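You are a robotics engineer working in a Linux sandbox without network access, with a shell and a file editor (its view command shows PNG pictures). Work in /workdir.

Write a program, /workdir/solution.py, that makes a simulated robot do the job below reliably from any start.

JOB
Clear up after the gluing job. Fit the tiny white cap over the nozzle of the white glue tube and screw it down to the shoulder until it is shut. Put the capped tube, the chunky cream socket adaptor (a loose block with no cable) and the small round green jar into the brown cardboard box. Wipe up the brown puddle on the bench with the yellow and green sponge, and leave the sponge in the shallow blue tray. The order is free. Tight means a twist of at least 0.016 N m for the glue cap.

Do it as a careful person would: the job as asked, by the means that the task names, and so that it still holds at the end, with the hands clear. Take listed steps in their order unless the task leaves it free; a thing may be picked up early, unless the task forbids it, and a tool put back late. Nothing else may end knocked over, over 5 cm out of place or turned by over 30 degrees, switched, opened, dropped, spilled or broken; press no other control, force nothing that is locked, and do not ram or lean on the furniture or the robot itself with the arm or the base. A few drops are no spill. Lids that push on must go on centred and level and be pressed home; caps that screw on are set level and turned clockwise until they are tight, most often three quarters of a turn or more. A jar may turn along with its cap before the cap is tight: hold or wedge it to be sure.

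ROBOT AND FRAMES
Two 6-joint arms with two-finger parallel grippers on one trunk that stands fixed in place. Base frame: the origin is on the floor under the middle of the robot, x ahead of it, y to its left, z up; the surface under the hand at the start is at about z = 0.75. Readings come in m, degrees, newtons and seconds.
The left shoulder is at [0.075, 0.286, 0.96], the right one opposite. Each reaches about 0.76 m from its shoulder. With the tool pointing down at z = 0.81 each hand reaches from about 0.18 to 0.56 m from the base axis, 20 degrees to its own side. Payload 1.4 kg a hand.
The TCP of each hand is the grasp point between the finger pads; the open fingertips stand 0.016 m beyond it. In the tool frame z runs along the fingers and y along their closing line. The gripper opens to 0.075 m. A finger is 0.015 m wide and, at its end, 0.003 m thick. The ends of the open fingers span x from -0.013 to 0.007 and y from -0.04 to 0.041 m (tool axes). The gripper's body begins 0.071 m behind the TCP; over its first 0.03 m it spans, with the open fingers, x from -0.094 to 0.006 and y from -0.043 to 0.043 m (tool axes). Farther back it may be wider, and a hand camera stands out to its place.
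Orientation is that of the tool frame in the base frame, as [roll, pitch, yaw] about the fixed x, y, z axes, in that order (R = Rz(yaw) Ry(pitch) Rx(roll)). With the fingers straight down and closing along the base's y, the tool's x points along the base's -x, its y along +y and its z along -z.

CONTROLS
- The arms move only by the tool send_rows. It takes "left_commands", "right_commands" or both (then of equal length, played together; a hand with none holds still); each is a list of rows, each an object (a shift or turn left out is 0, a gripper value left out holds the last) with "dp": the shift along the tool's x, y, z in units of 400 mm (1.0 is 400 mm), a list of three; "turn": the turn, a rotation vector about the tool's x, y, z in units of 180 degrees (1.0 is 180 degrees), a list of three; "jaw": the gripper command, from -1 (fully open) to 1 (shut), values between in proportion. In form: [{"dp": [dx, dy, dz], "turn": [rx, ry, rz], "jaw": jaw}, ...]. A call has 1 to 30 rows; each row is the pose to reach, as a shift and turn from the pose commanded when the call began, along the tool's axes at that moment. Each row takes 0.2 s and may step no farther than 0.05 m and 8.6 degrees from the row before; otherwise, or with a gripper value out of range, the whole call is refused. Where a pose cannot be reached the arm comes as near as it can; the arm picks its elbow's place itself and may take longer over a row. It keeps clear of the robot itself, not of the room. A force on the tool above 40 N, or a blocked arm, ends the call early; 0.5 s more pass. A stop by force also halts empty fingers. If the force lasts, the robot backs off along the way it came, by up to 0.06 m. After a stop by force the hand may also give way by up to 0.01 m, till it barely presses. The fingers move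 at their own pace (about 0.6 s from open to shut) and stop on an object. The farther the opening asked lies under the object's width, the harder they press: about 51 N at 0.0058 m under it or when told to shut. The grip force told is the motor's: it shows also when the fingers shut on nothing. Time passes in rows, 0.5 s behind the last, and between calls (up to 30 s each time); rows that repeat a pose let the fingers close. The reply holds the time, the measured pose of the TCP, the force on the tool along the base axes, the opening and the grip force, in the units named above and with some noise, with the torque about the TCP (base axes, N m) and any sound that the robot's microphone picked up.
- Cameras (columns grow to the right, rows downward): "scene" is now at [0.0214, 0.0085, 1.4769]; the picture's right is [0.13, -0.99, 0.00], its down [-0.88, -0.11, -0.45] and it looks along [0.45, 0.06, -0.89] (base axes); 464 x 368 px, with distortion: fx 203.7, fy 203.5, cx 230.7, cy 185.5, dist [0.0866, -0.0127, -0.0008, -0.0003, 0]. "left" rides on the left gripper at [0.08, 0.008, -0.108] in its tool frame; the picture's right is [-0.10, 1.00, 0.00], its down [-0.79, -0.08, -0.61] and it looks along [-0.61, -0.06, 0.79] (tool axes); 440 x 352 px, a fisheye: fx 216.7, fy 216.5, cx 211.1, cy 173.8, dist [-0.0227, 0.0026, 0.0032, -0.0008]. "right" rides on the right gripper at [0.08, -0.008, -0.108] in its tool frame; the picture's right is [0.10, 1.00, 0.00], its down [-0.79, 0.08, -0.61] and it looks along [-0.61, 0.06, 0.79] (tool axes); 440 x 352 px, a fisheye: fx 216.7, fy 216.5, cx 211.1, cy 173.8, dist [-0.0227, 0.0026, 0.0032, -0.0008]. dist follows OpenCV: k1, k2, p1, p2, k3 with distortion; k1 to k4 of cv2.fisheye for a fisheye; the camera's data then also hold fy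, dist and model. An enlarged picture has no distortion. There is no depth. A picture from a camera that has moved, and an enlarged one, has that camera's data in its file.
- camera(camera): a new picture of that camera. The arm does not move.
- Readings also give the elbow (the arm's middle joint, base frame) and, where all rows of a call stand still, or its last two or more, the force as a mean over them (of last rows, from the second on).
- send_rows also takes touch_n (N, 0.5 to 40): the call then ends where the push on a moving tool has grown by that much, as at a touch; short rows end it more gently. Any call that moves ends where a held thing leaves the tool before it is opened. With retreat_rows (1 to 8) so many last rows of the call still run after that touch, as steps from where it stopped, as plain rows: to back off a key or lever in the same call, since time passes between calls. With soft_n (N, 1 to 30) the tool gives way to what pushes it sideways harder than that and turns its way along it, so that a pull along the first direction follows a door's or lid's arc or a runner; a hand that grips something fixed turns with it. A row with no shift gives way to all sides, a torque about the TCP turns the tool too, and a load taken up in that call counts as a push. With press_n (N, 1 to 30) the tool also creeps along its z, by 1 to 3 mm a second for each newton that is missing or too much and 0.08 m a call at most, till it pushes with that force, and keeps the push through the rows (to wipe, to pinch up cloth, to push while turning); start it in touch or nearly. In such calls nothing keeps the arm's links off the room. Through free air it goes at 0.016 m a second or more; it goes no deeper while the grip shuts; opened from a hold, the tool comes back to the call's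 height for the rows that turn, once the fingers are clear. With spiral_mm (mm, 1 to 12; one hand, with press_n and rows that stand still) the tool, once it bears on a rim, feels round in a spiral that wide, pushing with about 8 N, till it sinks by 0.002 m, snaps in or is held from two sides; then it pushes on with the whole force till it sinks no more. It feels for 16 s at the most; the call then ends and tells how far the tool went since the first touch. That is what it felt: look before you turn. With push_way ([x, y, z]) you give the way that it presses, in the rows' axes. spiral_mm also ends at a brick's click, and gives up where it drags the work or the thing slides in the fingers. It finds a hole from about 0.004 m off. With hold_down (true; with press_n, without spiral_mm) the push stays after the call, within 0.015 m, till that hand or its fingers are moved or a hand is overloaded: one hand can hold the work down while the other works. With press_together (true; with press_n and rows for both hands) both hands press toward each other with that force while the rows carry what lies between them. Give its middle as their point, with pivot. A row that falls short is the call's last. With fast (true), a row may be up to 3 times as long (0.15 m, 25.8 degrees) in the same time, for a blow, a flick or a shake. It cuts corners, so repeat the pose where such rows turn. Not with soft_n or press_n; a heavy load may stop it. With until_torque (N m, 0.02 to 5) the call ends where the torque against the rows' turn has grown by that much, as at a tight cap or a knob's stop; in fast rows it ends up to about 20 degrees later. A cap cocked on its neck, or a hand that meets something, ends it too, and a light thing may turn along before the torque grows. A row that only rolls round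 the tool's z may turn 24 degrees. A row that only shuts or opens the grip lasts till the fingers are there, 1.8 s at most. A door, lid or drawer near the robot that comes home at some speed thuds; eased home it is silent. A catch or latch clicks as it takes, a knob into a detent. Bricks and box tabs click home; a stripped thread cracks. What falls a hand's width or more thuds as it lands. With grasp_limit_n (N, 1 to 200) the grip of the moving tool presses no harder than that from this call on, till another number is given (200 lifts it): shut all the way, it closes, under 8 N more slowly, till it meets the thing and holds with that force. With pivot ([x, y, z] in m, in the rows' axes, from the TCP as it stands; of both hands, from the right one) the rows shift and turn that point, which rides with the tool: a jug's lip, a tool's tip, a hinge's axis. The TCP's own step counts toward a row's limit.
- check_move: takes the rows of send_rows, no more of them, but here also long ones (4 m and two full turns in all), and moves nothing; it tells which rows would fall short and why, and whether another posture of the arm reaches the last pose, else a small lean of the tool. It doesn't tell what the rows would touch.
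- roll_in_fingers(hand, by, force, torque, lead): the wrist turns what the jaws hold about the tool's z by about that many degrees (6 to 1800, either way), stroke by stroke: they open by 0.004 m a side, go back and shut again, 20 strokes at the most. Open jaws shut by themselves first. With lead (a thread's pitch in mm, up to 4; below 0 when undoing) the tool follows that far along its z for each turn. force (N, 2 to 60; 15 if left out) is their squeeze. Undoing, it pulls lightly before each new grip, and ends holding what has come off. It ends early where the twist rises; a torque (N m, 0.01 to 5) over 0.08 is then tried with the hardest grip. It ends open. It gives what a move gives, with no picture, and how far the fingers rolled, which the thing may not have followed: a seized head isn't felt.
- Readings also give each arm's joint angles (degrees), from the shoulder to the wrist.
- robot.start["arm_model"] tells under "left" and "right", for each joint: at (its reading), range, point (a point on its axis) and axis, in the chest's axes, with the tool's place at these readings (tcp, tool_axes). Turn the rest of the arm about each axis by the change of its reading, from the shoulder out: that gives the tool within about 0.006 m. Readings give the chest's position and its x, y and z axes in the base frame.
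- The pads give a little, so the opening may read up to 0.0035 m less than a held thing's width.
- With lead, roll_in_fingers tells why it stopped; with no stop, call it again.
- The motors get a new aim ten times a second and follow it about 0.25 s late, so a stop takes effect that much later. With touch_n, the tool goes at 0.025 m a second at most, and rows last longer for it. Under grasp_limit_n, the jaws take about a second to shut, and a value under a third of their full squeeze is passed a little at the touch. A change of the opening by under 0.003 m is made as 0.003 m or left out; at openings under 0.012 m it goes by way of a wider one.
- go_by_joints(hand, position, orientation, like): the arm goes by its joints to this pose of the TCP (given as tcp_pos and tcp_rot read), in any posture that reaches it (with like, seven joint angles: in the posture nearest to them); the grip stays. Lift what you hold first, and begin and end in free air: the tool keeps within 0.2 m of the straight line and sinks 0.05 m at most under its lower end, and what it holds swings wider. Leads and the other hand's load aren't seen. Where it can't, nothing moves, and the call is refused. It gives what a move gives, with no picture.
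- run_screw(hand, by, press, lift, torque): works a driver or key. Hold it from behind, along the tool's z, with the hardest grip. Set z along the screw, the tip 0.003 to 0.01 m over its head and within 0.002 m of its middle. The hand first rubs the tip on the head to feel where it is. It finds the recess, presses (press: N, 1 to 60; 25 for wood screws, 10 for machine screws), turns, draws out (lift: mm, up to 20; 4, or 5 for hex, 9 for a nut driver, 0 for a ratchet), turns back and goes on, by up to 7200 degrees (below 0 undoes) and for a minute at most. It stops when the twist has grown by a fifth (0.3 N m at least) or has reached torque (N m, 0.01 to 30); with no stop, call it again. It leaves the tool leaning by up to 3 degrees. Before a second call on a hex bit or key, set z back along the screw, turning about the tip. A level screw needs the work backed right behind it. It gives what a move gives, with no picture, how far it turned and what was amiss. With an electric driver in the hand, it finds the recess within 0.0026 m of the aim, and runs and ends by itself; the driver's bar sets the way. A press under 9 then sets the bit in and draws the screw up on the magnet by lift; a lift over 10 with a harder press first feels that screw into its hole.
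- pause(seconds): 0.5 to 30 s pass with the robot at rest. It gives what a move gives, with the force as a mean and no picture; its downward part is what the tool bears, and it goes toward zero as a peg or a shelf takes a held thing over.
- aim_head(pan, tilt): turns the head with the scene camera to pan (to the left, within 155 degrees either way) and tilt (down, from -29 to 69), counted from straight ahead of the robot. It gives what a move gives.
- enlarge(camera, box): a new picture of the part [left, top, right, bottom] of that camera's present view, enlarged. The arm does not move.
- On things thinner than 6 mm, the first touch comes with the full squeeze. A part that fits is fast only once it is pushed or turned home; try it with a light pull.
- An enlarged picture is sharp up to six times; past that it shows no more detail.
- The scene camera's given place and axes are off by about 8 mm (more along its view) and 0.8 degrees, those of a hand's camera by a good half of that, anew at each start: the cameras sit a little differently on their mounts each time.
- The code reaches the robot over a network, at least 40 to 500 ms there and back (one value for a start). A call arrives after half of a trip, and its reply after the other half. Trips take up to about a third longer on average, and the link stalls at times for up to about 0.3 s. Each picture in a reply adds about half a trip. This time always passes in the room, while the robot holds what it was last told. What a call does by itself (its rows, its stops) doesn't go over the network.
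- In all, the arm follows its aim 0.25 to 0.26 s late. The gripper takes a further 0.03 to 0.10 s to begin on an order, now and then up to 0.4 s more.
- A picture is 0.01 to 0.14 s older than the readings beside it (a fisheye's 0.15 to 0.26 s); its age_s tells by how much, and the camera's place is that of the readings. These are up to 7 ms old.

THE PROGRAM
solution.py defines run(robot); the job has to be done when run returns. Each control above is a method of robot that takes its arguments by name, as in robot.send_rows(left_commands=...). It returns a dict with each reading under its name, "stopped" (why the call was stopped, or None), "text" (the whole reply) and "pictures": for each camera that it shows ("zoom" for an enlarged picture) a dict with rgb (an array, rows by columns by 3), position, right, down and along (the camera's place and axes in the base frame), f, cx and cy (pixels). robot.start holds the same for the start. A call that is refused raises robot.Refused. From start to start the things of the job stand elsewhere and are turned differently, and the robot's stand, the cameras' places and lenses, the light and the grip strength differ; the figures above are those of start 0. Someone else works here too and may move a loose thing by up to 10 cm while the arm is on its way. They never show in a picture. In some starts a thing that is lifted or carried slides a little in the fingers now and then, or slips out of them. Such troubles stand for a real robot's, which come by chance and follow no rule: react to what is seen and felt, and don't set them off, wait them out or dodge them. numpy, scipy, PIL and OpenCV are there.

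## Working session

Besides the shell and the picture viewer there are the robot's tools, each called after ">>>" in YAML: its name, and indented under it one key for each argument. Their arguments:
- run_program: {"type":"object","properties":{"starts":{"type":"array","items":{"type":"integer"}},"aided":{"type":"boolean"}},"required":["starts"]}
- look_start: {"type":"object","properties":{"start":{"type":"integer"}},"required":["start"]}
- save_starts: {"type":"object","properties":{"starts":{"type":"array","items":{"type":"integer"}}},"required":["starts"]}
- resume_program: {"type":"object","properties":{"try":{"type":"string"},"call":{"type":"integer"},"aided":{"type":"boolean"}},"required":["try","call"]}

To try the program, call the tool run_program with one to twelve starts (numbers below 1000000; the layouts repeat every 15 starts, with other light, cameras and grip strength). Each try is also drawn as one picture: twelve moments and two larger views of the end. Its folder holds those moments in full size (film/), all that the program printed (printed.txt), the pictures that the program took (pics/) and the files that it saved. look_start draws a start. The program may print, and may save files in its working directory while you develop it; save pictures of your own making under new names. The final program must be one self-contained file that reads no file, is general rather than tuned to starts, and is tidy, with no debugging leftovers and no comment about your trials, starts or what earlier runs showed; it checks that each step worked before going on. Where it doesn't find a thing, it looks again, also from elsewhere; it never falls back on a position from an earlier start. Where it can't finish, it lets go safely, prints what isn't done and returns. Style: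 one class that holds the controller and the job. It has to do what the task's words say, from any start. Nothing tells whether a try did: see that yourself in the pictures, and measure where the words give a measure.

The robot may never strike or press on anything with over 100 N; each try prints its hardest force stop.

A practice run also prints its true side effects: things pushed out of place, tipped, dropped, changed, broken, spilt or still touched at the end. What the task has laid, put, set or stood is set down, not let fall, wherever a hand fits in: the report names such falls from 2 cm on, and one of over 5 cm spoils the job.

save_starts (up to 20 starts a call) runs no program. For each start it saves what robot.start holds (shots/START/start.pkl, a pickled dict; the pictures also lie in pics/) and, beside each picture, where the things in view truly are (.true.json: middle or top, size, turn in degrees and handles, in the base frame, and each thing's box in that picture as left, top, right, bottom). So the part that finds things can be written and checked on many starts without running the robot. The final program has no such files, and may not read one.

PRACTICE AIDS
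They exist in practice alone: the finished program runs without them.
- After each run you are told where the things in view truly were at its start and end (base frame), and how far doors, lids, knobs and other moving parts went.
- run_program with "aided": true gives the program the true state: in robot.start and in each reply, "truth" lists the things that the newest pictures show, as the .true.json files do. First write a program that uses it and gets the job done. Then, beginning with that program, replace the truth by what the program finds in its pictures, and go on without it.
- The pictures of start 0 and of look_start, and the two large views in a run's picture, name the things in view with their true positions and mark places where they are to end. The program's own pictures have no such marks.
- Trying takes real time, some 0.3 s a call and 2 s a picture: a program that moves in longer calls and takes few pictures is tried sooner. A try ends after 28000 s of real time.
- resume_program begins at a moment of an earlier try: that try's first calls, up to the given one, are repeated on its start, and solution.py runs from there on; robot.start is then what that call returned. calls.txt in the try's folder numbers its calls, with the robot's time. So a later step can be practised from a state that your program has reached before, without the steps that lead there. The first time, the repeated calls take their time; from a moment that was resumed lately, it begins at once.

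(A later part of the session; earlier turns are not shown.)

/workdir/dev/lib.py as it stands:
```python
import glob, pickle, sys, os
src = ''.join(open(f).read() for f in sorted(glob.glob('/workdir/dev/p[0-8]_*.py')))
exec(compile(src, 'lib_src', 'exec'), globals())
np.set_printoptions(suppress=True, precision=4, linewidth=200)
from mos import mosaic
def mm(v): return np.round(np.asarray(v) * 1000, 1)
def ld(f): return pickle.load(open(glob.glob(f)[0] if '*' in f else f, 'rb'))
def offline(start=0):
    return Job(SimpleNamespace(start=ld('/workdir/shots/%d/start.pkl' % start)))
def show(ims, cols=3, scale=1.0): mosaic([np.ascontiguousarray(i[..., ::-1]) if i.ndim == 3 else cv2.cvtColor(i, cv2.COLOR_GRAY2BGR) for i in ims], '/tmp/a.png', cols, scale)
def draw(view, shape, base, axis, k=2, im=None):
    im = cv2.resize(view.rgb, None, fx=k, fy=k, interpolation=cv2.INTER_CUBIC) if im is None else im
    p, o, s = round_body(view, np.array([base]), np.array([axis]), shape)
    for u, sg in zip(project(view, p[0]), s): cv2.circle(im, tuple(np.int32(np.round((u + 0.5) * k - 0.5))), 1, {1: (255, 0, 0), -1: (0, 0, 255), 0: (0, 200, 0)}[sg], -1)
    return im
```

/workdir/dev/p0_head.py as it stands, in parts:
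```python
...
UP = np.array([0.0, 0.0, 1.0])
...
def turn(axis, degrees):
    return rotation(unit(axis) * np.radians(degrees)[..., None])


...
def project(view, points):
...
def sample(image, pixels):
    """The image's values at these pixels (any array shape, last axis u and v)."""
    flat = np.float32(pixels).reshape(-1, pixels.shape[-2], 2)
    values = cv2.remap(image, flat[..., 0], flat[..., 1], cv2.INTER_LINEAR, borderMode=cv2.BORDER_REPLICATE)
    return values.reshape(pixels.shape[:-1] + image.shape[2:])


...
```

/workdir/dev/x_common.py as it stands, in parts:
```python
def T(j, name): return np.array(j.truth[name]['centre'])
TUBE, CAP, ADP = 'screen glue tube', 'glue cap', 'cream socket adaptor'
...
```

```bash
cd /workdir/dev; cat x_common.py x_mate.py e7.py e8.py e10.py e11.py e5.py
```

```text
def T(j, name): return np.array(j.truth[name]['centre'])
TUBE, CAP, ADP = 'screen glue tube', 'glue cap', 'cream socket adaptor'
def look(j, h, tag, target=None, half=110):
    v = j.hand_view(h, target, half)
    if half > 70: j.register(h, v)
    j.keep(tag, view=v); return v
def grasp_rot(j, h, p, closing, lean_max=30):
    best = None
    for lean in range(0, lean_max + 1, 3):
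        for s in (1, -1):
            rad = unit(np.r_[p[:2] - j.arm[h].points[0][:2], 0])
            R = turn(np.cross(rad, UP), lean) @ frame(-UP, s * np.cross(closing, -UP))
            m = min(j.margin(h, p, R), j.margin(h, p - R[:, 2] * 0.04, R))
            if m > 5 and (best is None or m > best[0]): best = (m, R)
        if best: return best[1]
NAMES = {'tube': TUBE, 'cap': CAP, 'adaptor': ADP, 'jar': 'flux jar', 'sponge': 'sponge', 'tray': 'parts tray', 'box': 'box for repaired phones'}
def true_things(j):
    for k, n in NAMES.items():
        t = j.truth.get(n)
        if t: j.things[k] = SimpleNamespace(pos=np.r_[t['centre'][:2], BENCH + (0.038 if k == 'tube' and t['centre'][2] > 0.78 else 0)], yaw=t.get('yaw') or 0.0)
def draw(view, shape, base, axis, im=None, k=1):
    im = view.rgb.copy() if im is None else im
    p, o, s = round_body(view, np.array([base]), np.array([axis]), shape)
    for u, sg in zip(project(view, p[0]), s): cv2.circle(im, tuple(np.int32(np.round(u))), 0, {1: (255, 0, 0), -1: (0, 0, 255), 0: (0, 200, 0)}[sg], -1)
    return im
def to_tool(j, h, base, axis):
    p, R = j.pose(h); return R.T @ (base - p), R.T @ axis
def of_tool(j, h, base, axis):
    p, R = j.pose(h); return p + R @ base, R @ axis
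def sight(view, base, across, depth):
    F = frame(base - view.pos, view.rot[:, 0]); return (F * [across, across, depth]).T
def pics(j, tag):
    m = of_tool(j, 'right', *j.cap)[0]
    a = j.hand_view('right', m, 37); b = j.hand_view('left', of_tool(j, 'left', *j.tube)[0] + UP * 0.018, 37)
    j.keep(tag, a=a, b=b); return a, b
def measure(j, tag, free=True, wide=False):
    a, b = pics(j, tag)
    tl, al = of_tool(j, 'left', *j.tube)
    tl, al, ql = fit_round(b, NOZZLE_BELOW if free else NOZZLE_BELOW[:2] + NOZZLE_BELOW[4:], tl, al, sight(b, tl, 0.002, 0.001), 3 if free else 1, (0.001, 0.0005, 0.0003))
    j.tube = to_tool(j, 'left', tl, al)
    if wide: j.link = fit_round(a, SHOULDER, tl, al, 0.009, 0, (0.002, 0.0007))[0] - tl, np.zeros(3)
    tr, ar, qr = fit_round(a, NOZZLE_ABOVE if free else SHOULDER, tl + j.link[0], unit(al + j.link[1]), 0.002, 5 if free else 0, (0.0008, 0.0003))
    j.link = tr - tl, ar - al
    cr, xr = of_tool(j, 'right', *j.cap)
    cr, xr, qc = fit_round(a, CAP_HELD, cr, xr, sight(a, cr, 0.0006, 0.0002), (0.4, 1.5), (0.0005, 0.0003), 0.08)
    if free: j.cap = to_tool(j, 'right', cr, xr)
    else: cr, xr = of_tool(j, 'right', *j.cap)
    d = cr - tr - ar * NECK_TOP
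    cl, xl, qm = fit_round(b, CAP_MOUTH, tl + al * NECK_TOP + d, unit(xr - j.link[1]), sight(b, tl, 0.002, 0.0005), 1)
    dl = cl - tl - al * NECK_TOP
    Wr = np.linalg.inv(sight(a, cr, 0.00015, 0.003)).T; Wl = np.linalg.inv(sight(b, cl, 0.00015, 0.003)).T
    f = d if wide else np.linalg.lstsq(np.r_[Wr, Wl], np.r_[Wr @ d, Wl @ dl], rcond=None)[0]
    print(tag, 'q', np.round([ql, qr, qc, qm], 2), 'd', mm(d), mm(dl), 'fused', mm(f), 'h %.1f' % (f @ ar * 1000), 'lat', mm(f - ar * (f @ ar)), 'tilt', np.degrees(np.cross(xr, ar)).round(1), 'cap', mm(j.cap[0]), j.cap[1].round(3), 'tube', mm(j.tube[0]), j.tube[1].round(3))
    cv2.imwrite('m%03d.png' % j.count, np.hstack([draw(a, CAP_HELD, cr, xr, draw(a, NOZZLE_ABOVE, tr, ar)), draw(b, CAP_MOUTH, cl, xl, draw(b, NOZZLE_BELOW, tl, al))])[..., ::-1])
    return cr - f, ar, xr
def goto(j, neck, ar, xr, h, trim=True):
    R = j.pose('right')[1]; c = np.cross(xr, ar)
    if np.linalg.norm(c) > 0.02: R = cv2.Rodrigues(c)[0] @ R
    j.glide('right', (neck + ar * h - R @ j.cap[0], R), step=0.01)
    if trim: print('   trim', mm(j.trim('right', neck + ar * h, j.cap[0], 0.0004)))
def seat(j, tag):
    a, b = pics(j, tag)
    tl, al = of_tool(j, 'left', *j.tube)
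    tl, al, ql = fit_round(b, NOZZLE_BELOW[:1] + NOZZLE_BELOW[4:], tl, al, sight(b, tl, 0.001, 0.0001), 0.5, (0.001, 0.0003))
    j.tube = to_tool(j, 'left', tl, al)
    c = tl + al * NECK_TOP
    cl, xl, q = fit_round(b, CAP_SIDE, c, al, frame(al, b.rot[:, 0]).T * [[0.0007], [0.00001], [0.002]], 0.5, (0.0006, 0.0002))
    cap, tube = j.truth[CAP], j.truth[TUBE]
    print(tag, 'q', round(ql, 2), round(q, 2), 'h %.2f' % ((cl - c) @ al * 1000), 'side %.2f' % ((cl - c) @ b.rot[:, 0] * 1000), 'left', mm(j.pose('left')[0]), 'truth d', mm(np.subtract(cap['centre'], tube['centre'])), 'yaw', cap['yaw'], tube['yaw'], 'tilt', cap['tilt'], tube['tilt'])
    cv2.imwrite('m%03d.png' % j.count, np.hstack([a.rgb, draw(b, CAP_SIDE, cl, xl, draw(b, NOZZLE_BELOW[:1] + NOZZLE_BELOW[4:], tl, al))])[..., ::-1])
def arc(pos, rot, point, degrees, sink=0.0):
    n = int(abs(degrees) / 7.5) + 1; c = pos + rot @ point; out = []
    for k in range(1, n + 1):
        R = rot @ turn(UP, degrees * k / n); out.append((c + rot[:, 2] * sink * k / n - R @ point, R))
    return out
def rim(j, spread=0.002):
    tl, al = of_tool(j, 'left', *j.tube)
    a = j.hand_view('right', tl + j.link[0] + al * 0.01, 37)
    tr, ar, q = fit_round(a, SHOULDER, tl + j.link[0], unit(al + j.link[1]), spread, 0, (0.0008, 0.0003, 0.00015))
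    j.link = tr - tl, j.link[1]
    return tr, ar, q
def run(robot):
    j, x = Dev.resume(robot, '/workdir/runs/007_start0/cp029.pkl'); off, cm = x.off, x.cm
    tube = T(j, TUBE) + off; n = -heading(j.truth[TUBE]['yaw']); n = n * np.sign(-n[1])
    g = tube + n * 0.018; g[2] = BENCH + TIP + 0.0015
    R = frame(-UP, -n)
    j.play({'left': j.swing('left', (g + [0, 0, 0.07], R), opening=0.06)})
    v = j.hand_view('left', j.pose('left')[0], 75); j.calibrate('left', v); look(j, 'left', 'l')
    j.glide('left', (g + [0, 0, 0.004], R)); print(mm(j.trim('left', g)))
    j.grip('left', 0, 20)
    j.glide('left', (g + [0, 0, 0.08], R), step=0.02); look(j, 'left', 'lg', g, 70); j.tr(TUBE)
    G = np.array([0.38, -0.13, 0.855]); rad = unit(np.r_[G[:2] - np.array([0.06, 0.3]), 0])
    RL = turn(np.cross(UP, rad), 12) @ frame(rad, -UP)
    j.play({'left': j.swing('left', (G - rad * 0.08, RL))})
    look(j, 'left', 'lp', j.pose('left')[0], 70); j.tr(TUBE)
    g = cm + [0, 0, 0.0075 + TIP]
    R = frame(-UP, heading(-110))
    j.play({'right': j.swing('right', (g - R[:, 2] * 0.03, R), opening=0.025)})
    look(j, 'right', 'r'); v = look(j, 'right', 'rcap', cm, 37)
    cm, q = j.fit_cap(v, cm, 0.003); print('cap', mm(cm), q); g = cm + [0, 0, 0.0075 + TIP]
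    j.glide('right', (g + [0, 0, 0.002], R), step=0.015); print(mm(j.trim('right', g)))
    v = look(j, 'right', 'rcap', cm, 37); cm, q = j.fit_cap(v, cm, 0.002); print('cap', mm(cm), q)
    j.grip('right', 0, 15); look(j, 'right', 'rcapg', cm, 37); j.tr(CAP)
    p, R = j.pose('right'); capbase, capaxis = R.T @ (cm - p), R.T @ UP; print(mm(capbase), capaxis)
    j.glide('right', (g + [0, 0, 0.15], R), step=0.02); look(j, 'right', 'rcapg', j.pose('right')[0] + R[:, 2] * 0.012, 37); j.tr(CAP)
    j.glide('left', (G, RL))
    R = frame(-UP, heading(-120))
    j.glide('right', (G + [0, 0, 0.075], R))
    look(j, 'right', 'r'); look(j, 'right', 'rm', G + [0, 0, 0.04], 40); look(j, 'left', 'lm', G + [0, 0, 0.05], 40); j.tr(TUBE, CAP)
    j.call('camera', camera='left'); j.call('camera', camera='right'); j.call('camera', camera='scene')
    j.checkpoint(off=off, capbase=capbase, capaxis=capaxis)
def run(robot):
    j, x = Dev.resume(robot, '/workdir/runs/010_start0/cp060.pkl')
    j.cap = x.capbase, x.capaxis
    j.tube = to_tool(j, 'left', np.array([0.387, -0.136, 0.877]), unit([0.03, -0.05, 1]))
    m = measure(j, 'a', wide=True)
    goto(j, *m, 0.021); m = measure(j, 'b')
    goto(j, *m, 0.017); m = measure(j, 'c')
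    j.checkpoint()
    goto(j, *m, 0.009); m = measure(j, 'd', False)
    goto(j, *m, 0.003); m = measure(j, 'e', False)
    j.checkpoint(); j.tr(TUBE, CAP)
def run(robot):
    j, x = Dev.resume(robot, '/workdir/runs/013_start0/cp107.pkl'); j.verbose = False
    tr, ar, q = rim(j)
    pos, rot = j.pose('right'); pt = np.array([0.0008, -0.0003, 0.0345]); start = rot @ turn(UP, -25)
    for k, (f, tq) in enumerate([(15, .02), (15, .02), (15, .03), (15, .03), (15, .03), (15, .02), (15, .03), (15, .05), (8, .02), (30, .05), (30, .1), (200, .1), (200, .3), (200, .3)]):
        if k: j.grip('right', 0, f)
        pos, rot = j.pose('right'); w = j.width('right')
        a = 50 if k == 0 else 75
        st = j.glide('right', *arc(pos, rot, pt, a, 0.0005), until_torque=tq)
        done = np.degrees(rotvec(rot.T @ j.pose('right')[1])[2])
        txt = [l[:150] for l in j.state['text'].split('\n') if not l.startswith(('left_', 'right_', 'left joints', 'right joints', 'chest', 'head', 'clock'))]
        r = j.call('pause', seconds=1)
        tr, ar, q = rim(j)
        print(f, tq, 'turned %.0f' % done, 'w', w, j.width('right'), j.state['right_gripper_force'], r['right_ft_torque'], 'yaw', j.truth[CAP]['yaw'], txt)
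        pos, rot = j.pose('right')
        j.grip('right', 0.018)
        back = arc(pos, rot, pt, np.degrees(rotvec(rot.T @ start)[2])); j.glide('right', *back)
        tr, ar, q = rim(j)
        e = j.trim('right', tr, pt, along=0.001)
    seat(j, 's')
def run(robot):
    import io, contextlib
    j = Dev(robot); j.verbose = False; out = []
    with contextlib.redirect_stdout(io.StringIO()):
        j.park('left', 'right'); j.survey(); true_things(j)
        j.keep('survey', tiles=j.tiles, plan=j.plan, head=j.head)
        if 'cap' not in j.things: j.things['cap'] = SimpleNamespace(pos=j.things['adaptor'].pos + [0, -0.106, 0], yaw=0.0)
        first = {k: t.pos.copy() for k, t in j.things.items()}
        cal = set()
        for h, name, z in (('right', 'puddle', 0.02), ('right', 'tube', 0.02), ('right', 'cap', 0.0), ('right', 'sponge', 0.03), ('right', 'tray', 0.04), ('left', 'jar', 0.02), ('left', 'box', 0.06)):
            t = j.things.get(name) or SimpleNamespace(pos=j.things['adaptor'].pos + [-0.10, -0.06, 0], yaw=0.0)
            rots, lean = j.grasps(np.array([t.yaw]) if name in ('tube', 'tray') else np.arange(0, 180, 30))
            g = t.pos + UP * z
            cost = lean + j.strain(h, np.broadcast_to(g, (len(rots), 3)), rots, 0.07, (name, 'adaptor'))
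            R = rots[cost.argmin()]
            if h == 'left' and h not in cal: j.park('right')
            j.play({h: j.swing(h, (g + UP * 0.075, R))})
            if h not in cal: j.calibrate(h, j.hand_view(h, j.pose(h)[0], 75)); cal.add(h)
            v = j.hand_view(h, t.pos, 130); j.matched = 0; j.register(h, v); j.keep(name, view=v, hand=h)
            out.append('%s %.1f/%d' % (name, cost.min(), j.matched))
            if name == 'cap': j.keep('capz', view=j.hand_view(h, t.pos, 40), hand=h)
            j.move(h, (g + UP * 0.12 - heading(0) * 0.03, R))
        j.park('left', 'right'); j.survey(); true_things(j)
        j.keep('survey2', tiles=j.tiles, plan=j.plan, head=j.head)
    print(out, {k: mm(t.pos - first[k])[:2] for k, t in j.things.items() if np.linalg.norm(t.pos - first[k]) > 0.003})
def run(robot):
    j = Dev(robot)
    j.park('left', 'right'); j.survey()
    c = T(j, ADP)
    j.play({'right': j.swing('right', (c + [-0.10, -0.06, 0.12], DOWN))})
    v = j.hand_view('right', j.pose('right')[0], 75); j.calibrate('right', v)
    v = look(j, 'right', 'r')
    cap = T(j, CAP) * [1, 1, 0] + [0, 0, BENCH]
    v = look(j, 'right', 'rcap', cap, 37)
    cm, q = j.fit_cap(v, cap, 0.007); off = cm - cap; print('cap', mm(cm), q, mm(off))
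    tube = T(j, TUBE) + off
    g = np.array([tube[0], tube[1] - 0.005, 0.791 + TIP + 0.001])
    R = grasp_rot(j, 'right', g, np.array([1., 0, 0]))
    j.play({'right': j.swing('right', (g - R[:, 2] * 0.05, R), opening=0.055)})
    look(j, 'right', 'r')
    print(mm(j.approach('right', g, R)))
    j.grip('right', 0, 10); look(j, 'right', 'rg', g, 70); j.tr(TUBE, ADP)
    j.move('right', (g + [0, 0, 0.025], R))
    spot = np.array([c[0] - 0.105, c[1] + 0.06, g[2]])
    j.move('right', (spot + [0, 0, 0.025], R), (spot - [0, 0, 0.043], R), step=0.015)
    j.grip('right', 0.055); j.move('right', (spot + [0, 0, 0.04], R)); look(j, 'right', 'r'); j.tr(TUBE, ADP)
    j.play({'right': j.swing('right', (np.array([0.36, -0.28, 0.9]), DOWN))})
    j.checkpoint(off=off, cm=cm)
    j.verbose = False
    for k, (along, force) in enumerate(((0.012, 15), (0.012, 15), (0.02, 10), (0.0, 10), (0.012, 25), (0.02, 25))):
        tube = T(j, TUBE) + off; n = -heading(j.truth[TUBE]['yaw']); n = n * np.sign(-n[1])
        g = tube + n * along; g[2] = BENCH + TIP + 0.0015
        R = frame(-UP, -n)
        j.play({'left': j.swing('left', (g + [0, 0, 0.07], R), opening=0.075)})
        if k == 0: v = j.hand_view('left', j.pose('left')[0], 75); j.calibrate('left', v); look(j, 'left', 'l')
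        print('approach', mm(j.approach('left', g, R)))
        w = j.grip('left', 0, force); print(along, force, w, j.state['left_gripper_force'])
        print(j.move('left', (g + [0, 0, 0.05], R), step=0.02), j.width('left'), mm(j.pose('left')[0]))
        look(j, 'left', 'lg', g, 70); j.tr(TUBE)
        if j.width('left') > 0.02:
            j.move('left', (g - [0, 0, 0.003], R), step=0.02)
        j.grip('left', 0.06); j.move('left', (g + [0, 0, 0.05], R)); j.call('camera', camera='left'); j.tr(TUBE)
```

View /workdir/start0/pics/000_scene.png

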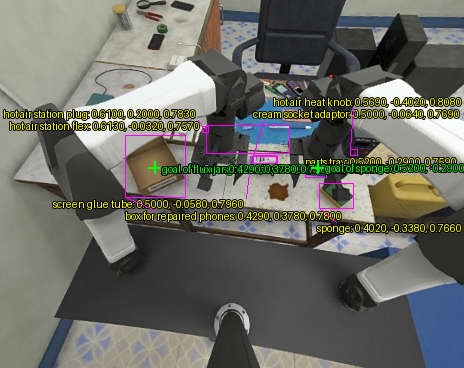

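```bash
cd /workdir/dev; cat mos.py; cat > t1.py <<'E'
from lib import *
fs = sorted(glob.glob('/workdir/runs/01[78]_start*/k*_survey.pkl'), key=lambda f: int(f.split('start')[1].split('/')[0]) % 15)
print(fs)
d = ld(fs[0]); print(d['plan'].shape, [t.rgb.shape for t in d['tiles']], [t.lens[0,0] for t in d['tiles']])
for k, t in d['truth'].items(): print(k, t)
show([ld(f)['plan'] for f in fs[:3]], 1, 0.9)
E
python3 t1.py
```

```text
import sys, cv2, numpy as np
def mosaic(files, out, cols=3, scale=1.0, label=True):
    ims=[cv2.imread(f) if isinstance(f,str) else f for f in files]
    ims=[cv2.resize(i,None,fx=scale,fy=scale,interpolation=cv2.INTER_CUBIC if scale>1 else cv2.INTER_AREA) for i in ims]
    H=max(i.shape[0] for i in ims); W=max(i.shape[1] for i in ims)
    rows=(len(ims)+cols-1)//cols
    M=np.zeros((rows*H,cols*W,3),np.uint8)
    for k,i in enumerate(ims):
        y,x=k//cols*H,k%cols*W
        M[y:y+i.shape[0],x:x+i.shape[1]]=i
        if label and isinstance(files[k],str): cv2.putText(M,files[k][-24:-4],(x+3,y+12),0,0.4,(0,0,255),1)
    cv2.imwrite(out,M)
if __name__=='__main__':
    mosaic(sys.argv[3:], '/tmp/a.png', int(sys.argv[1]), float(sys.argv[2]))
['/workdir/runs/018_start15/k006_survey.pkl', '/workdir/runs/017_start1/k006_survey.pkl', '/workdir/runs/018_start17/k006_survey.pkl', '/workdir/runs/018_start18/k006_survey.pkl', '/workdir/runs/018_start19/k006_survey.pkl', '/workdir/runs/018_start20/k006_survey.pkl', '/workdir/runs/018_start21/k006_survey.pkl', '/workdir/runs/018_start22/k006_survey.pkl', '/workdir/runs/018_start23/k006_survey.pkl', '/workdir/runs/017_start9/k006_survey.pkl', '/workdir/runs/018_start25/k006_survey.pkl', '/workdir/runs/018_start26/k006_survey.pkl', '/workdir/runs/017_start12/k006_survey.pkl', '/workdir/runs/018_start28/k006_survey.pkl',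 '/workdir/runs/018_start29/k006_survey.pkl']
(650, 1425, 3) [(374, 464, 3), (374, 464, 3), (374, 464, 3)] [np.float64(598.0), np.float64(611.5), np.float64(716.5)]
screen glue tube {'name': 'screen glue tube', 'centre': [0.5, -0.058, 0.796], 'size': [0.026, 0.039, 0.102], 'yaw': 89.0, 'tilt': 82, 'foot_top_z': [0.777, 0.816]}
box for repaired phones {'name': 'box for repaired phones', 'centre': [0.429, 0.378, 0.78], 'size': [0.2, 0.17, 0.06], 'yaw': 37.0, 'tilt': 0, 'foot_top_z': [0.75, 0.81]}
cream socket adaptor {'name': 'cream socket adaptor', 'centre': [0.5, -0.064, 0.769], 'size': [0.084, 0.054, 0.038], 'yaw': 90.0, 'tilt': 0, 'foot_top_z': [0.75, 0.788]}
flux jar {'name': 'flux jar', 'centre': [0.52, 0.07, 0.762], 'size': [0.042, 0.042, 0.024], 'yaw': 90.0, 'tilt': 0, 'foot_top_z': [0.75, 0.774]}
sponge {'name': 'sponge', 'centre': [0.402, -0.338, 0.766], 'corners': [[0.349, -0.347, 0.753], [0.39, -0.39, 0.767], [0.455, -0.329, 0.779], [0.414, -0.285, 0.767]], 'top_z': 0.782}
green flux lid {'name': 'green flux lid', 'centre': [0.52, 0.07, 0.771], 'size': [0.046, 0.046, 0.01], 'yaw': 90.0, 'tilt': 0, 'foot_top_z': [0.766, 0.776]}
parts tray {'name': 'parts tray', 'centre': [0.52, -0.29, 0.759], 'size': [0.11, 0.08, 0.018], 'yaw': 90.0, 'tilt': 0, 'foot_top_z': [0.75, 0.768]}
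yellow screwdriver {'name': 'yellow screwdriver', 'centre': [0.613, -0.178, 0.756], 'size': [0.124, 0.015, 0.015], 'yaw': 87.0, 'tilt': 1, 'foot_top_z': [0.748, 0.765]}
hot air heat knob {'name': 'hot air heat knob', 'centre': [0.569, -0.402, 0.808], 'handles': [[0.568, -0.402, 0.808]], 'moves': 'turns', 'axis': [1.0, 0.0, 0.0], 'pivot': [0.577, -0.402, 0.808], 'now': -0.0, 'shut_open': [-120.0, 120.0]}
hot air station plug {'name': 'hot air station plug', 'centre': [0.61, 0.2, 0.783], 'size': [0.036, 0.04, 0.043], 'yaw': 90.0, 'tilt': 0, 'foot_top_z': [0.761, 0.804]}
hot air station flex {'name': 'hot air station flex', 'centre': [0.613, -0.032, 0.757], 'corners': [[0.585, -0.365, 0.764], [0.585, -0.365, 0.764], [0.723, 0.175, 0.756], [0.643, 0.2, 0.794]], 'top_z': 0.794}
red screwdriver {'name': 'red screwdriver', 'centre': [0.636, -0.188, 0.756], 'size': [0.124, 0.015, 0.015], 'yaw': 98.0, 'tilt': 1, 'foot_top_z': [0.748, 0.765]}
grey phone battery {'name': 'grey phone battery', 'centre': [0.645, 0.05, 0.753], 'size': [0.034, 0.053, 0.005], 'yaw': 172.0, 'tilt': 0, 'foot_top_z': [0.75, 0.755]}
soldering station plug {'name': 'soldering station plug', 'centre': [0.61, 0.491, 0.783], 'size': [0.036, 0.04, 0.043], 'yaw': 90.0, 'tilt': 0, 'foot_top_z': [0.761, 0.804]}
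black phone charger {'name': 'black phone charger', 'centre': [0.61, 0.394, 0.792], 'size': [0.036, 0.04, 0.061], 'yaw': 90.0, 'tilt': 0, 'foot_top_z': [0.761, 0.822]}
hot air switch {'name': 'hot air switch', 'centre': [0.574, -0.445, 0.807], 'handles': [[0.572, -0.445, 0.807]], 'moves': 'turns', 'axis': [0.0, -1.0, 0.0], 'pivot': [0.577, -0.445, 0.808], 'now': 12.0, 'shut_open': [12.0, -12.0]}
```

View /tmp/a.png

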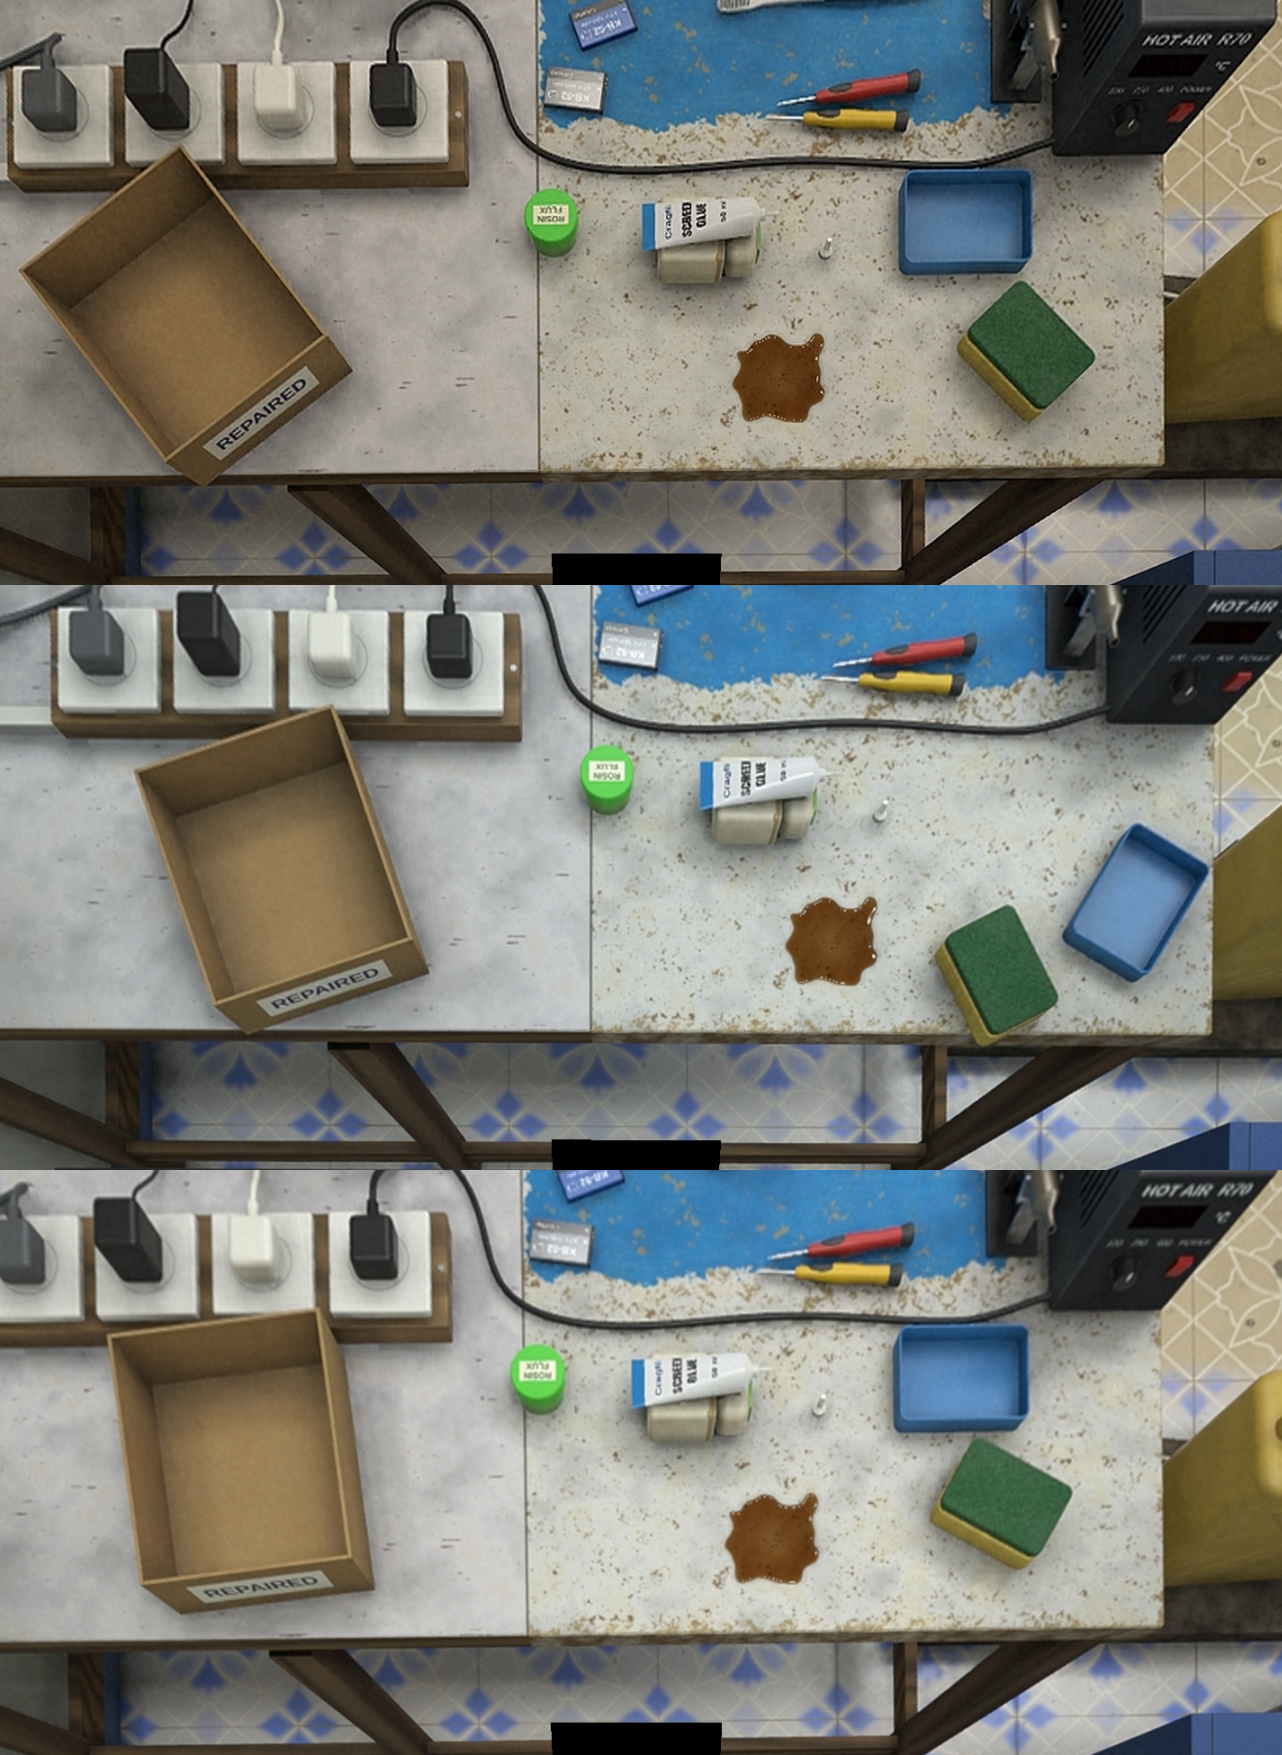

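```bash
cd /workdir/dev; cat > t1.py <<'E'
from lib import *
fs = sorted(glob.glob('/workdir/runs/01[78]_start*/k*_survey.pkl'), key=lambda f: int(f.split('start')[1].split('/')[0]) % 15)
show([ld(f)['plan'][60:580] for f in fs[3:]], 2, 0.55)
E
python3 t1.py
```

```text
(no output)
```

View /tmp/a.png

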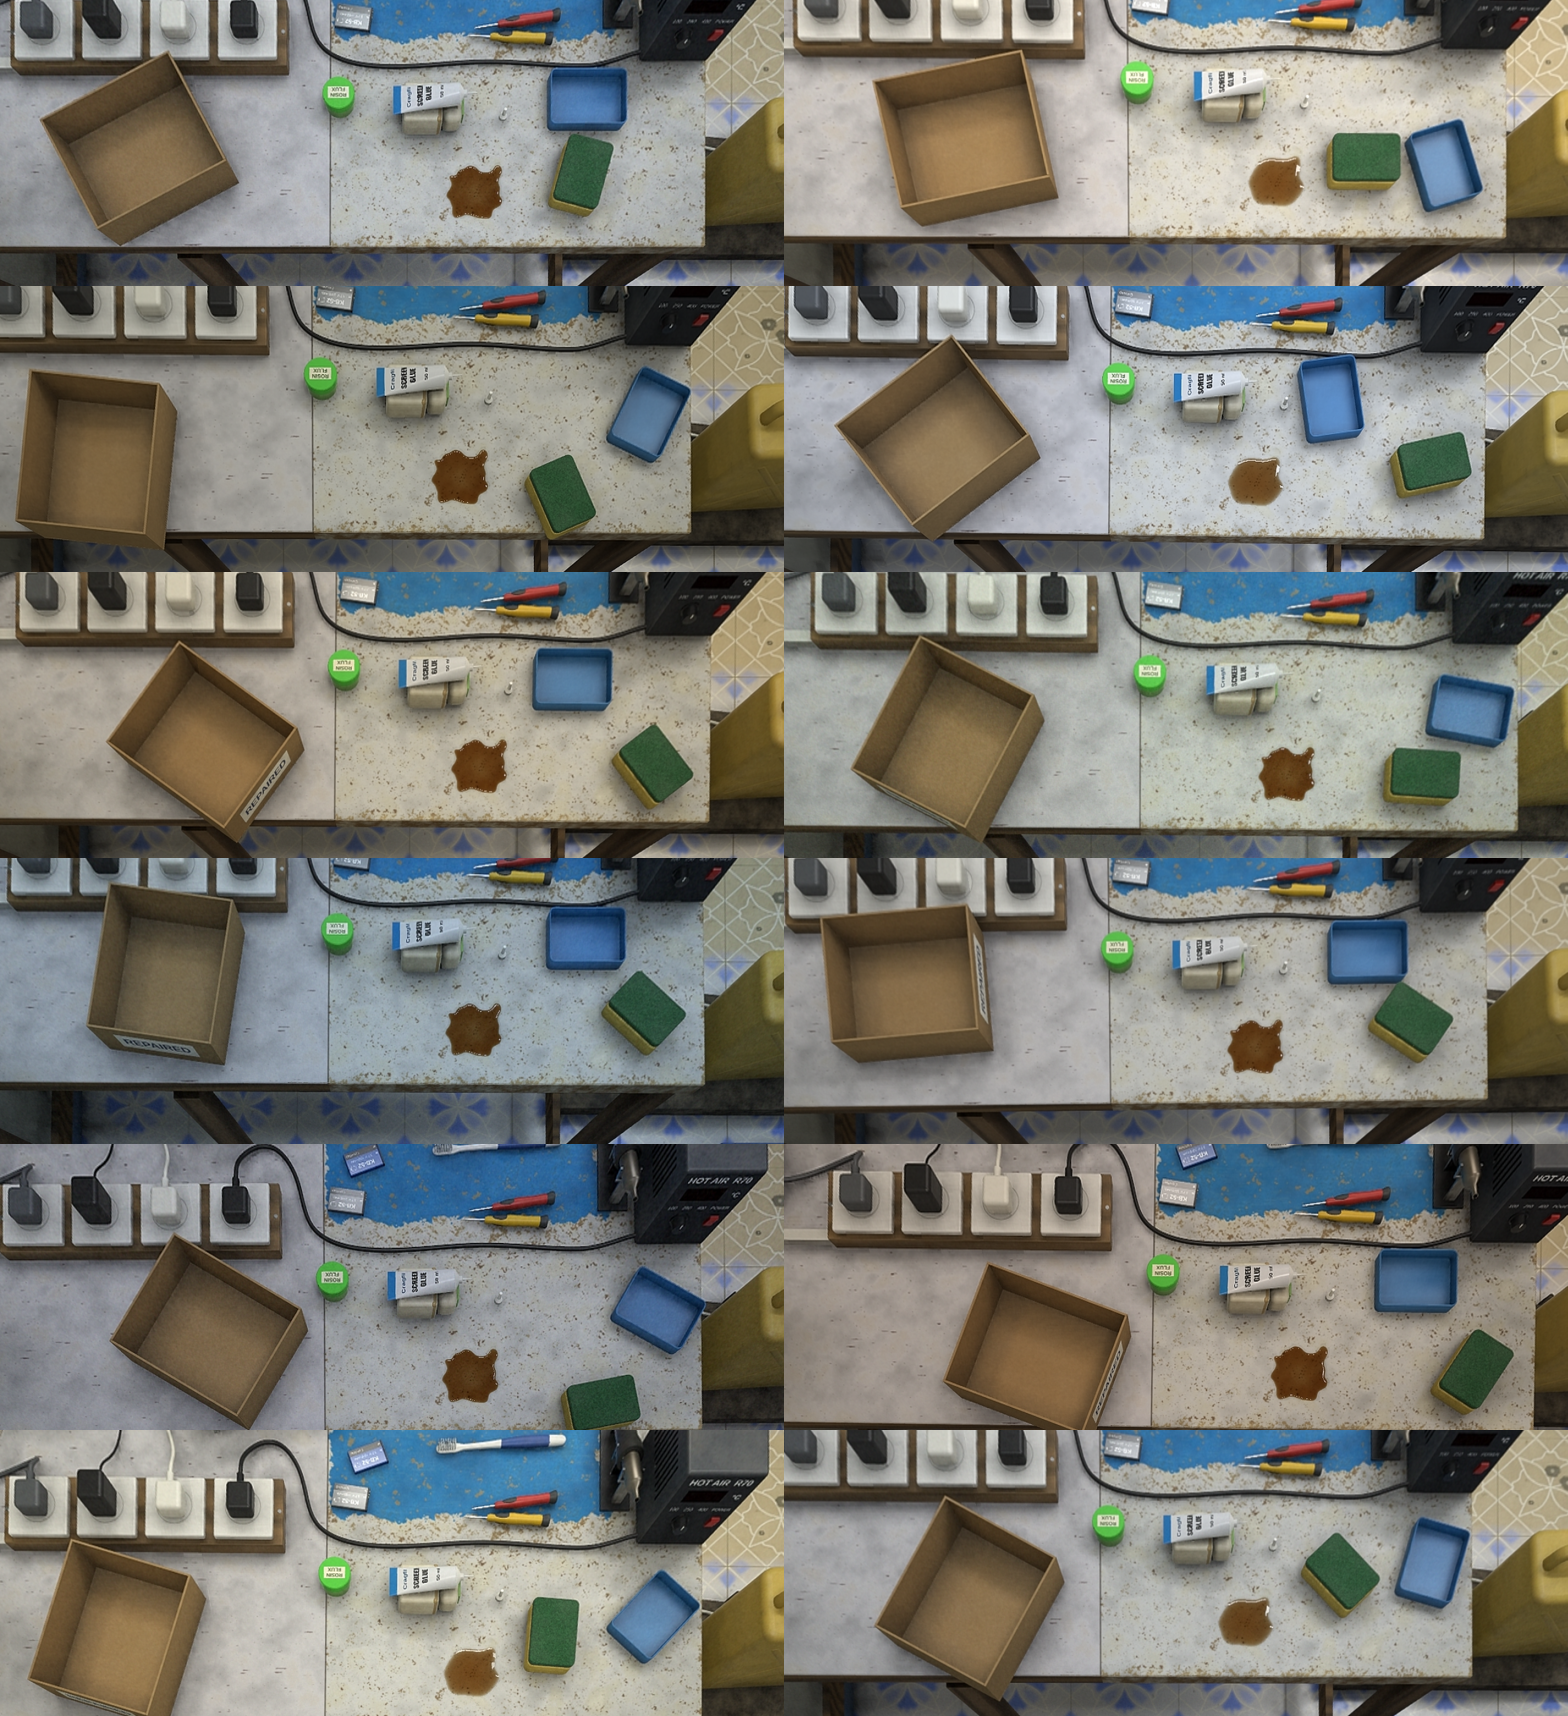

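```bash
cd /workdir/dev; cat > t1.py <<'E'
from lib import *
ims=[]
for s in ('017_start1','018_start19','018_start26'):
    for n in ('puddle','tube','cap','capz','sponge','tray','jar','box'):
        ims.append(ld('/workdir/runs/%s/k*_%s.pkl'%(s,n))['view'].rgb)
print(ims[0].shape)
show(ims, 6, 0.62)
E
python3 t1.py
```

```text
(440, 440, 3)
```

View /tmp/a.png

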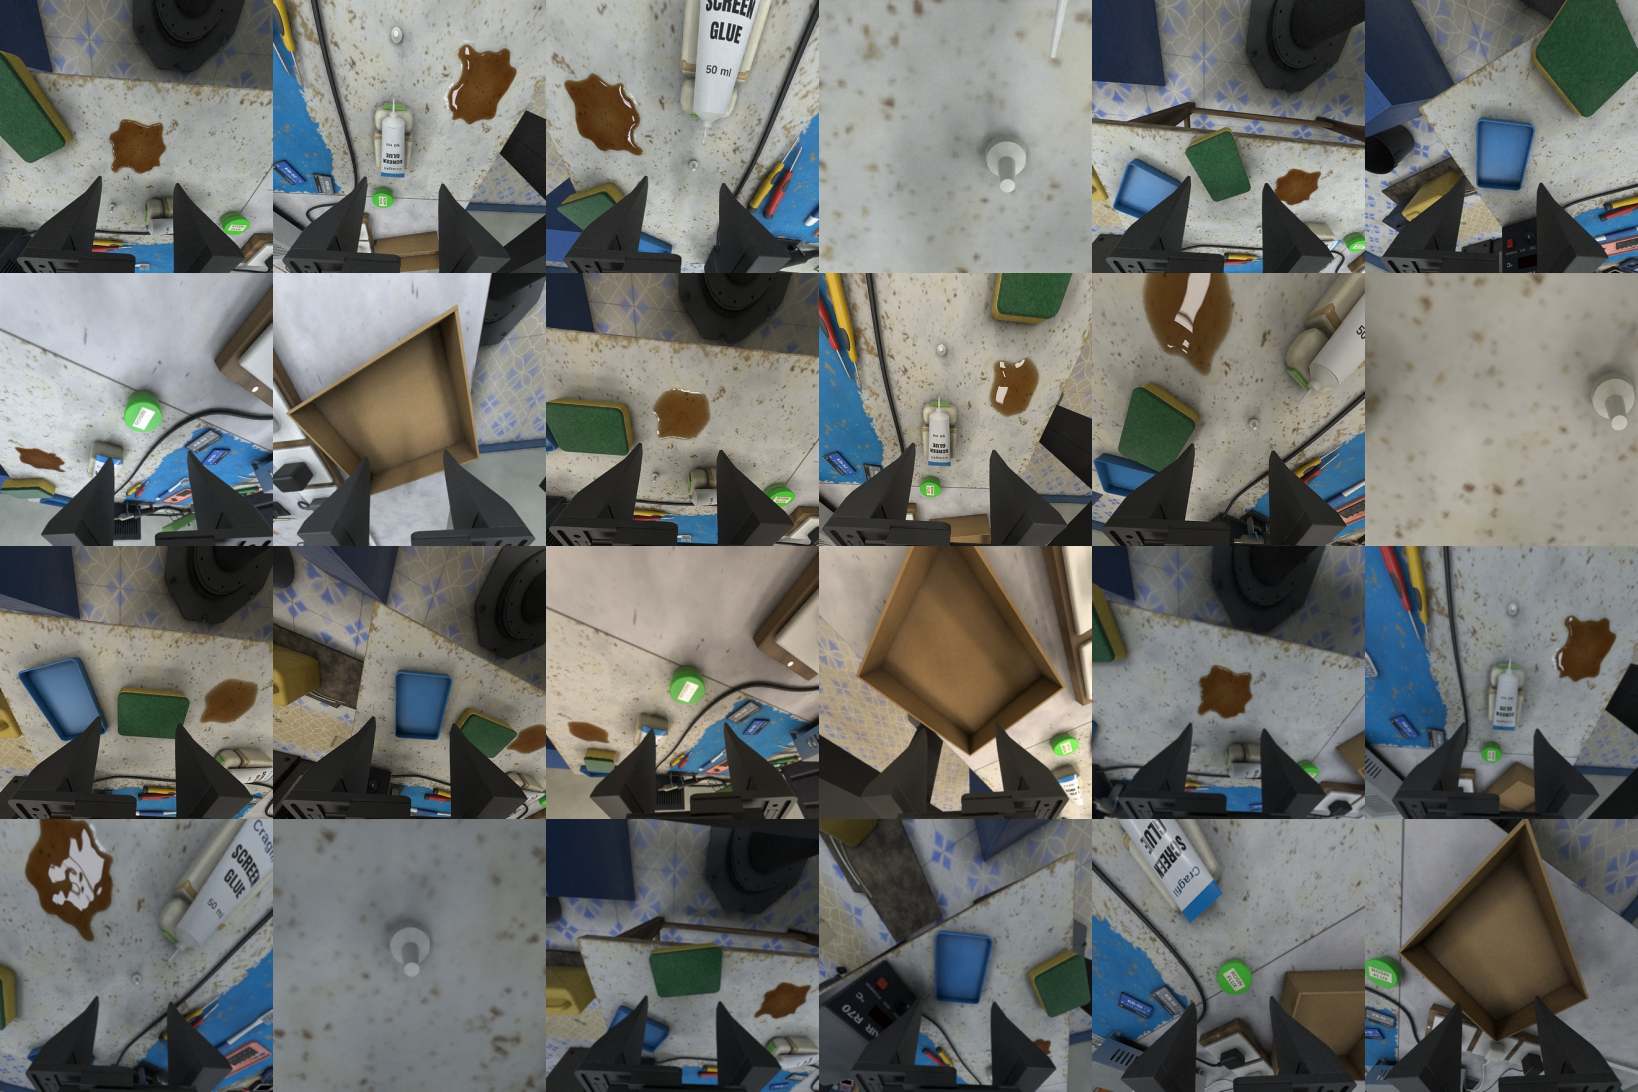

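```bash
cd /workdir/dev; cat > data.py <<'E'
from lib import *
exec(open('x_common.py').read().split('def look')[0])
NAMES = {'tube': TUBE, 'cap': CAP, 'adaptor': ADP, 'jar': 'flux jar', 'sponge': 'sponge', 'tray': 'parts tray', 'box': 'box for repaired phones'}
RUNS = sorted(glob.glob('/workdir/runs/01[78]_start*'), key=lambda f: int(f.split('start')[1]) % 15)
def true(d, name):
    t = d['truth'].get(NAMES[name])
    if not t: return None
    yaw = t.get('yaw')
    if name == 'sponge':
        c = np.array(t['corners']); e = np.roll(c, -1, 0) - c; e = e[np.linalg.norm(e[:, :2], axis=1).argmax()]; yaw = np.degrees(np.arctan2(e[1], e[0]))
    return np.array(t['centre']), yaw
E
cat > t1.py <<'E'
from data import *
def tones(view):
    im = np.log(np.float32(view.rgb) + 8); L = im.mean(-1); lo, hi = np.percentile(L, (75, 95))
    im = im - np.median(im[(L >= lo) & (L <= hi)], 0)
    return np.dstack([im[..., 0] - im[..., 1], im[..., 1] - im[..., 2], im.mean(-1)])
spots = {'jar': [('jar', (0.018*np.cos(a), 0.018*np.sin(a), 0.776)) for a in range(6)],
 'sponge': [('sponge', (x, y, 0.782)) for x in (-.03, 0, .03) for y in (-.015, .015)],
 'trayfloor': [('tray', (x, y, 0.753)) for x in (-.03, 0, .03) for y in (-.015, .015)],
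 'traywall': [('tray', (x, y, 0.762)) for x in (-.03, 0, .03) for y in (-.038, .038)],
 'boxfloor': [('box', (x, y, 0.753)) for x in (-.05, 0, .05) for y in (-.04, .04)],
 'boxwall': [('box', (x, y, 0.785)) for x in (-.05, 0, .05) for y in (-.083, .083)],
 'band': [('tube', (0.047, y, 0.791)) for y in (-.008, 0, .008)],
 'tubewhite': [('tube', (-0.03, y, 0.813)) for y in (-.004, 0, .004)],
 'adside': [('adaptor', (x, 0.027, 0.768)) for x in (0, .01, .02)],
 'puddle': [('adaptor', (-0.066+x, 0.115+y, 0.75)) for x in (-.01, .01) for y in (-.01, .01)],
 'mat': [('adaptor', (x, -0.15, 0.75)) for x in (-.01, .01, 0.04, 0.06)],
 }
for cam in ('head', 'hand'):
  for key, ps in spots.items():
    vals = []
    for r in RUNS:
        s = ld(r + '/k*_survey.pkl'); name = ps[0][0]
        c, yaw = true(s, name)
        P = np.array([np.r_[c[:2], 0] + turn(UP, yaw) @ p for _, p in ps])
        if cam == 'head':
            v = s['tiles'][int(np.argmin([np.abs(project(t, c) - 220).max() for t in s['tiles']]))]
        else:
            v = ld(r + '/k*_%s.pkl' % {'puddle': 'puddle', 'adside': 'puddle', 'mat': 'tube'}.get(key, name))['view']
        vals.append(np.median(sample(cv2.GaussianBlur(tones(v), (0, 0), 1), project(v, P)), 0))
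    vals = np.array(vals); print(cam, '%-10s' % key, np.percentile(vals, (0, 15, 50, 85, 100), 0).T.round(2).tolist())
E
python3 t1.py
```

```text
head jar        [[-0.68, -0.62, -0.22, -0.03, -0.01], [0.02, 0.06, 0.3, 0.74, 0.81], [-0.73, -0.46, -0.22, -0.12, -0.07]]
head sponge     [[-0.51, -0.48, -0.46, -0.35, -0.25], [0.2, 0.24, 0.31, 0.31, 0.33], [-1.02, -0.95, -0.89, -0.71, -0.64]]
head trayfloor  [[-0.6, -0.4, -0.38, -0.32, -0.27], [-0.42, -0.35, -0.34, -0.32, -0.27], [-0.79, -0.69, -0.39, -0.34, -0.24]]
head traywall   [[-0.65, -0.52, -0.21, -0.14, -0.14], [-0.43, -0.39, -0.21, -0.15, -0.13], [-1.02, -0.88, -0.29, -0.25, -0.16]]
head boxfloor   [[0.18, 0.18, 0.19, 0.19, 0.19], [0.32, 0.33, 0.34, 0.35, 0.35], [-0.71, -0.54, -0.48, -0.44, -0.4]]
head boxwall    [[0.09, 0.1, 0.2, 0.2, 0.21], [0.14, 0.16, 0.36, 0.37, 0.38], [-1.06, -0.89, -0.76, -0.65, -0.51]]
head band       [[-0.88, -0.84, -0.28, -0.0, 0.02], [-0.42, -0.4, -0.19, 0.01, 0.05], [-0.63, -0.62, -0.22, -0.1, -0.09]]
head tubewhite  [[-0.02, -0.02, -0.01, 0.01, 0.01], [-0.04, -0.03, -0.02, 0.04, 0.05], [-0.18, -0.06, 0.05, 0.11, 0.13]]
head adside     [[-0.01, 0.02, 0.03, 0.04, 0.04], [0.01, 0.08, 0.11, 0.14, 0.14], [-0.73, -0.57, -0.48, -0.31, -0.21]]
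head puddle     [[0.17, 0.34, 0.4, 0.43, 0.44], [0.3, 0.6, 0.72, 0.73, 0.77], [-1.21, -1.16, -1.11, -0.97, -0.59]]
head mat        [[-0.76, -0.73, -0.7, -0.67, -0.63], [-0.39, -0.37, -0.36, -0.34, -0.34], [-0.61, -0.58, -0.56, -0.53, -0.51]]
hand jar        [[-0.79, -0.62, -0.03, -0.01, -0.01], [0.01, 0.04, 0.11, 0.78, 0.99], [-0.66, -0.52, -0.24, -0.12, -0.02]]
hand sponge     [[-0.54, -0.52, -0.49, -0.39, -0.27], [0.2, 0.28, 0.32, 0.33, 0.35], [-1.05, -1.01, -0.99, -0.94, -0.67]]
hand trayfloor  [[-0.6, -0.53, -0.5, -0.44, -0.37], [-0.43, -0.41, -0.39, -0.36, -0.31], [-0.87, -0.7, -0.57, -0.46, -0.36]]
hand traywall   [[-0.53, -0.48, -0.25, -0.2, -0.14], [-0.39, -0.36, -0.2, -0.19, -0.14], [-0.95, -0.78, -0.52, -0.36, -0.25]]
hand boxfloor   [[0.18, 0.18, 0.18, 0.19, 0.19], [0.31, 0.32, 0.34, 0.34, 0.35], [-0.91, -0.65, -0.58, -0.53, -0.4]]
hand boxwall    [[0.03, 0.1, 0.17, 0.21, 0.24], [0.03, 0.16, 0.33, 0.39, 0.44], [-1.25, -1.18, -0.97, -0.68, -0.49]]
hand band       [[-0.5, -0.42, -0.04, -0.0, 0.01], [-0.35, -0.3, -0.05, 0.02, 0.06], [-0.64, -0.6, -0.22, -0.12, -0.05]]
hand tubewhite  [[-0.02, -0.02, -0.01, 0.01, 0.03], [-0.04, -0.04, -0.02, 0.07, 0.1], [-0.67, -0.23, -0.07, 0.09, 0.09]]
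hand adside     [[-0.03, -0.01, 0.0, 0.02, 0.03], [-0.04, -0.01, 0.01, 0.12, 0.13], [-1.43, -1.37, -1.31, -0.62, -0.31]]
hand puddle     [[0.14, 0.33, 0.39, 0.41, 0.42], [0.25, 0.57, 0.67, 0.7, 0.71], [-1.16, -1.14, -1.1, -0.98, -0.47]]
hand mat        [[-0.88, -0.83, -0.79, -0.68, -0.65], [-0.4, -0.4, -0.38, -0.36, -0.36], [-0.68, -0.67, -0.65, -0.57, -0.55]]
```

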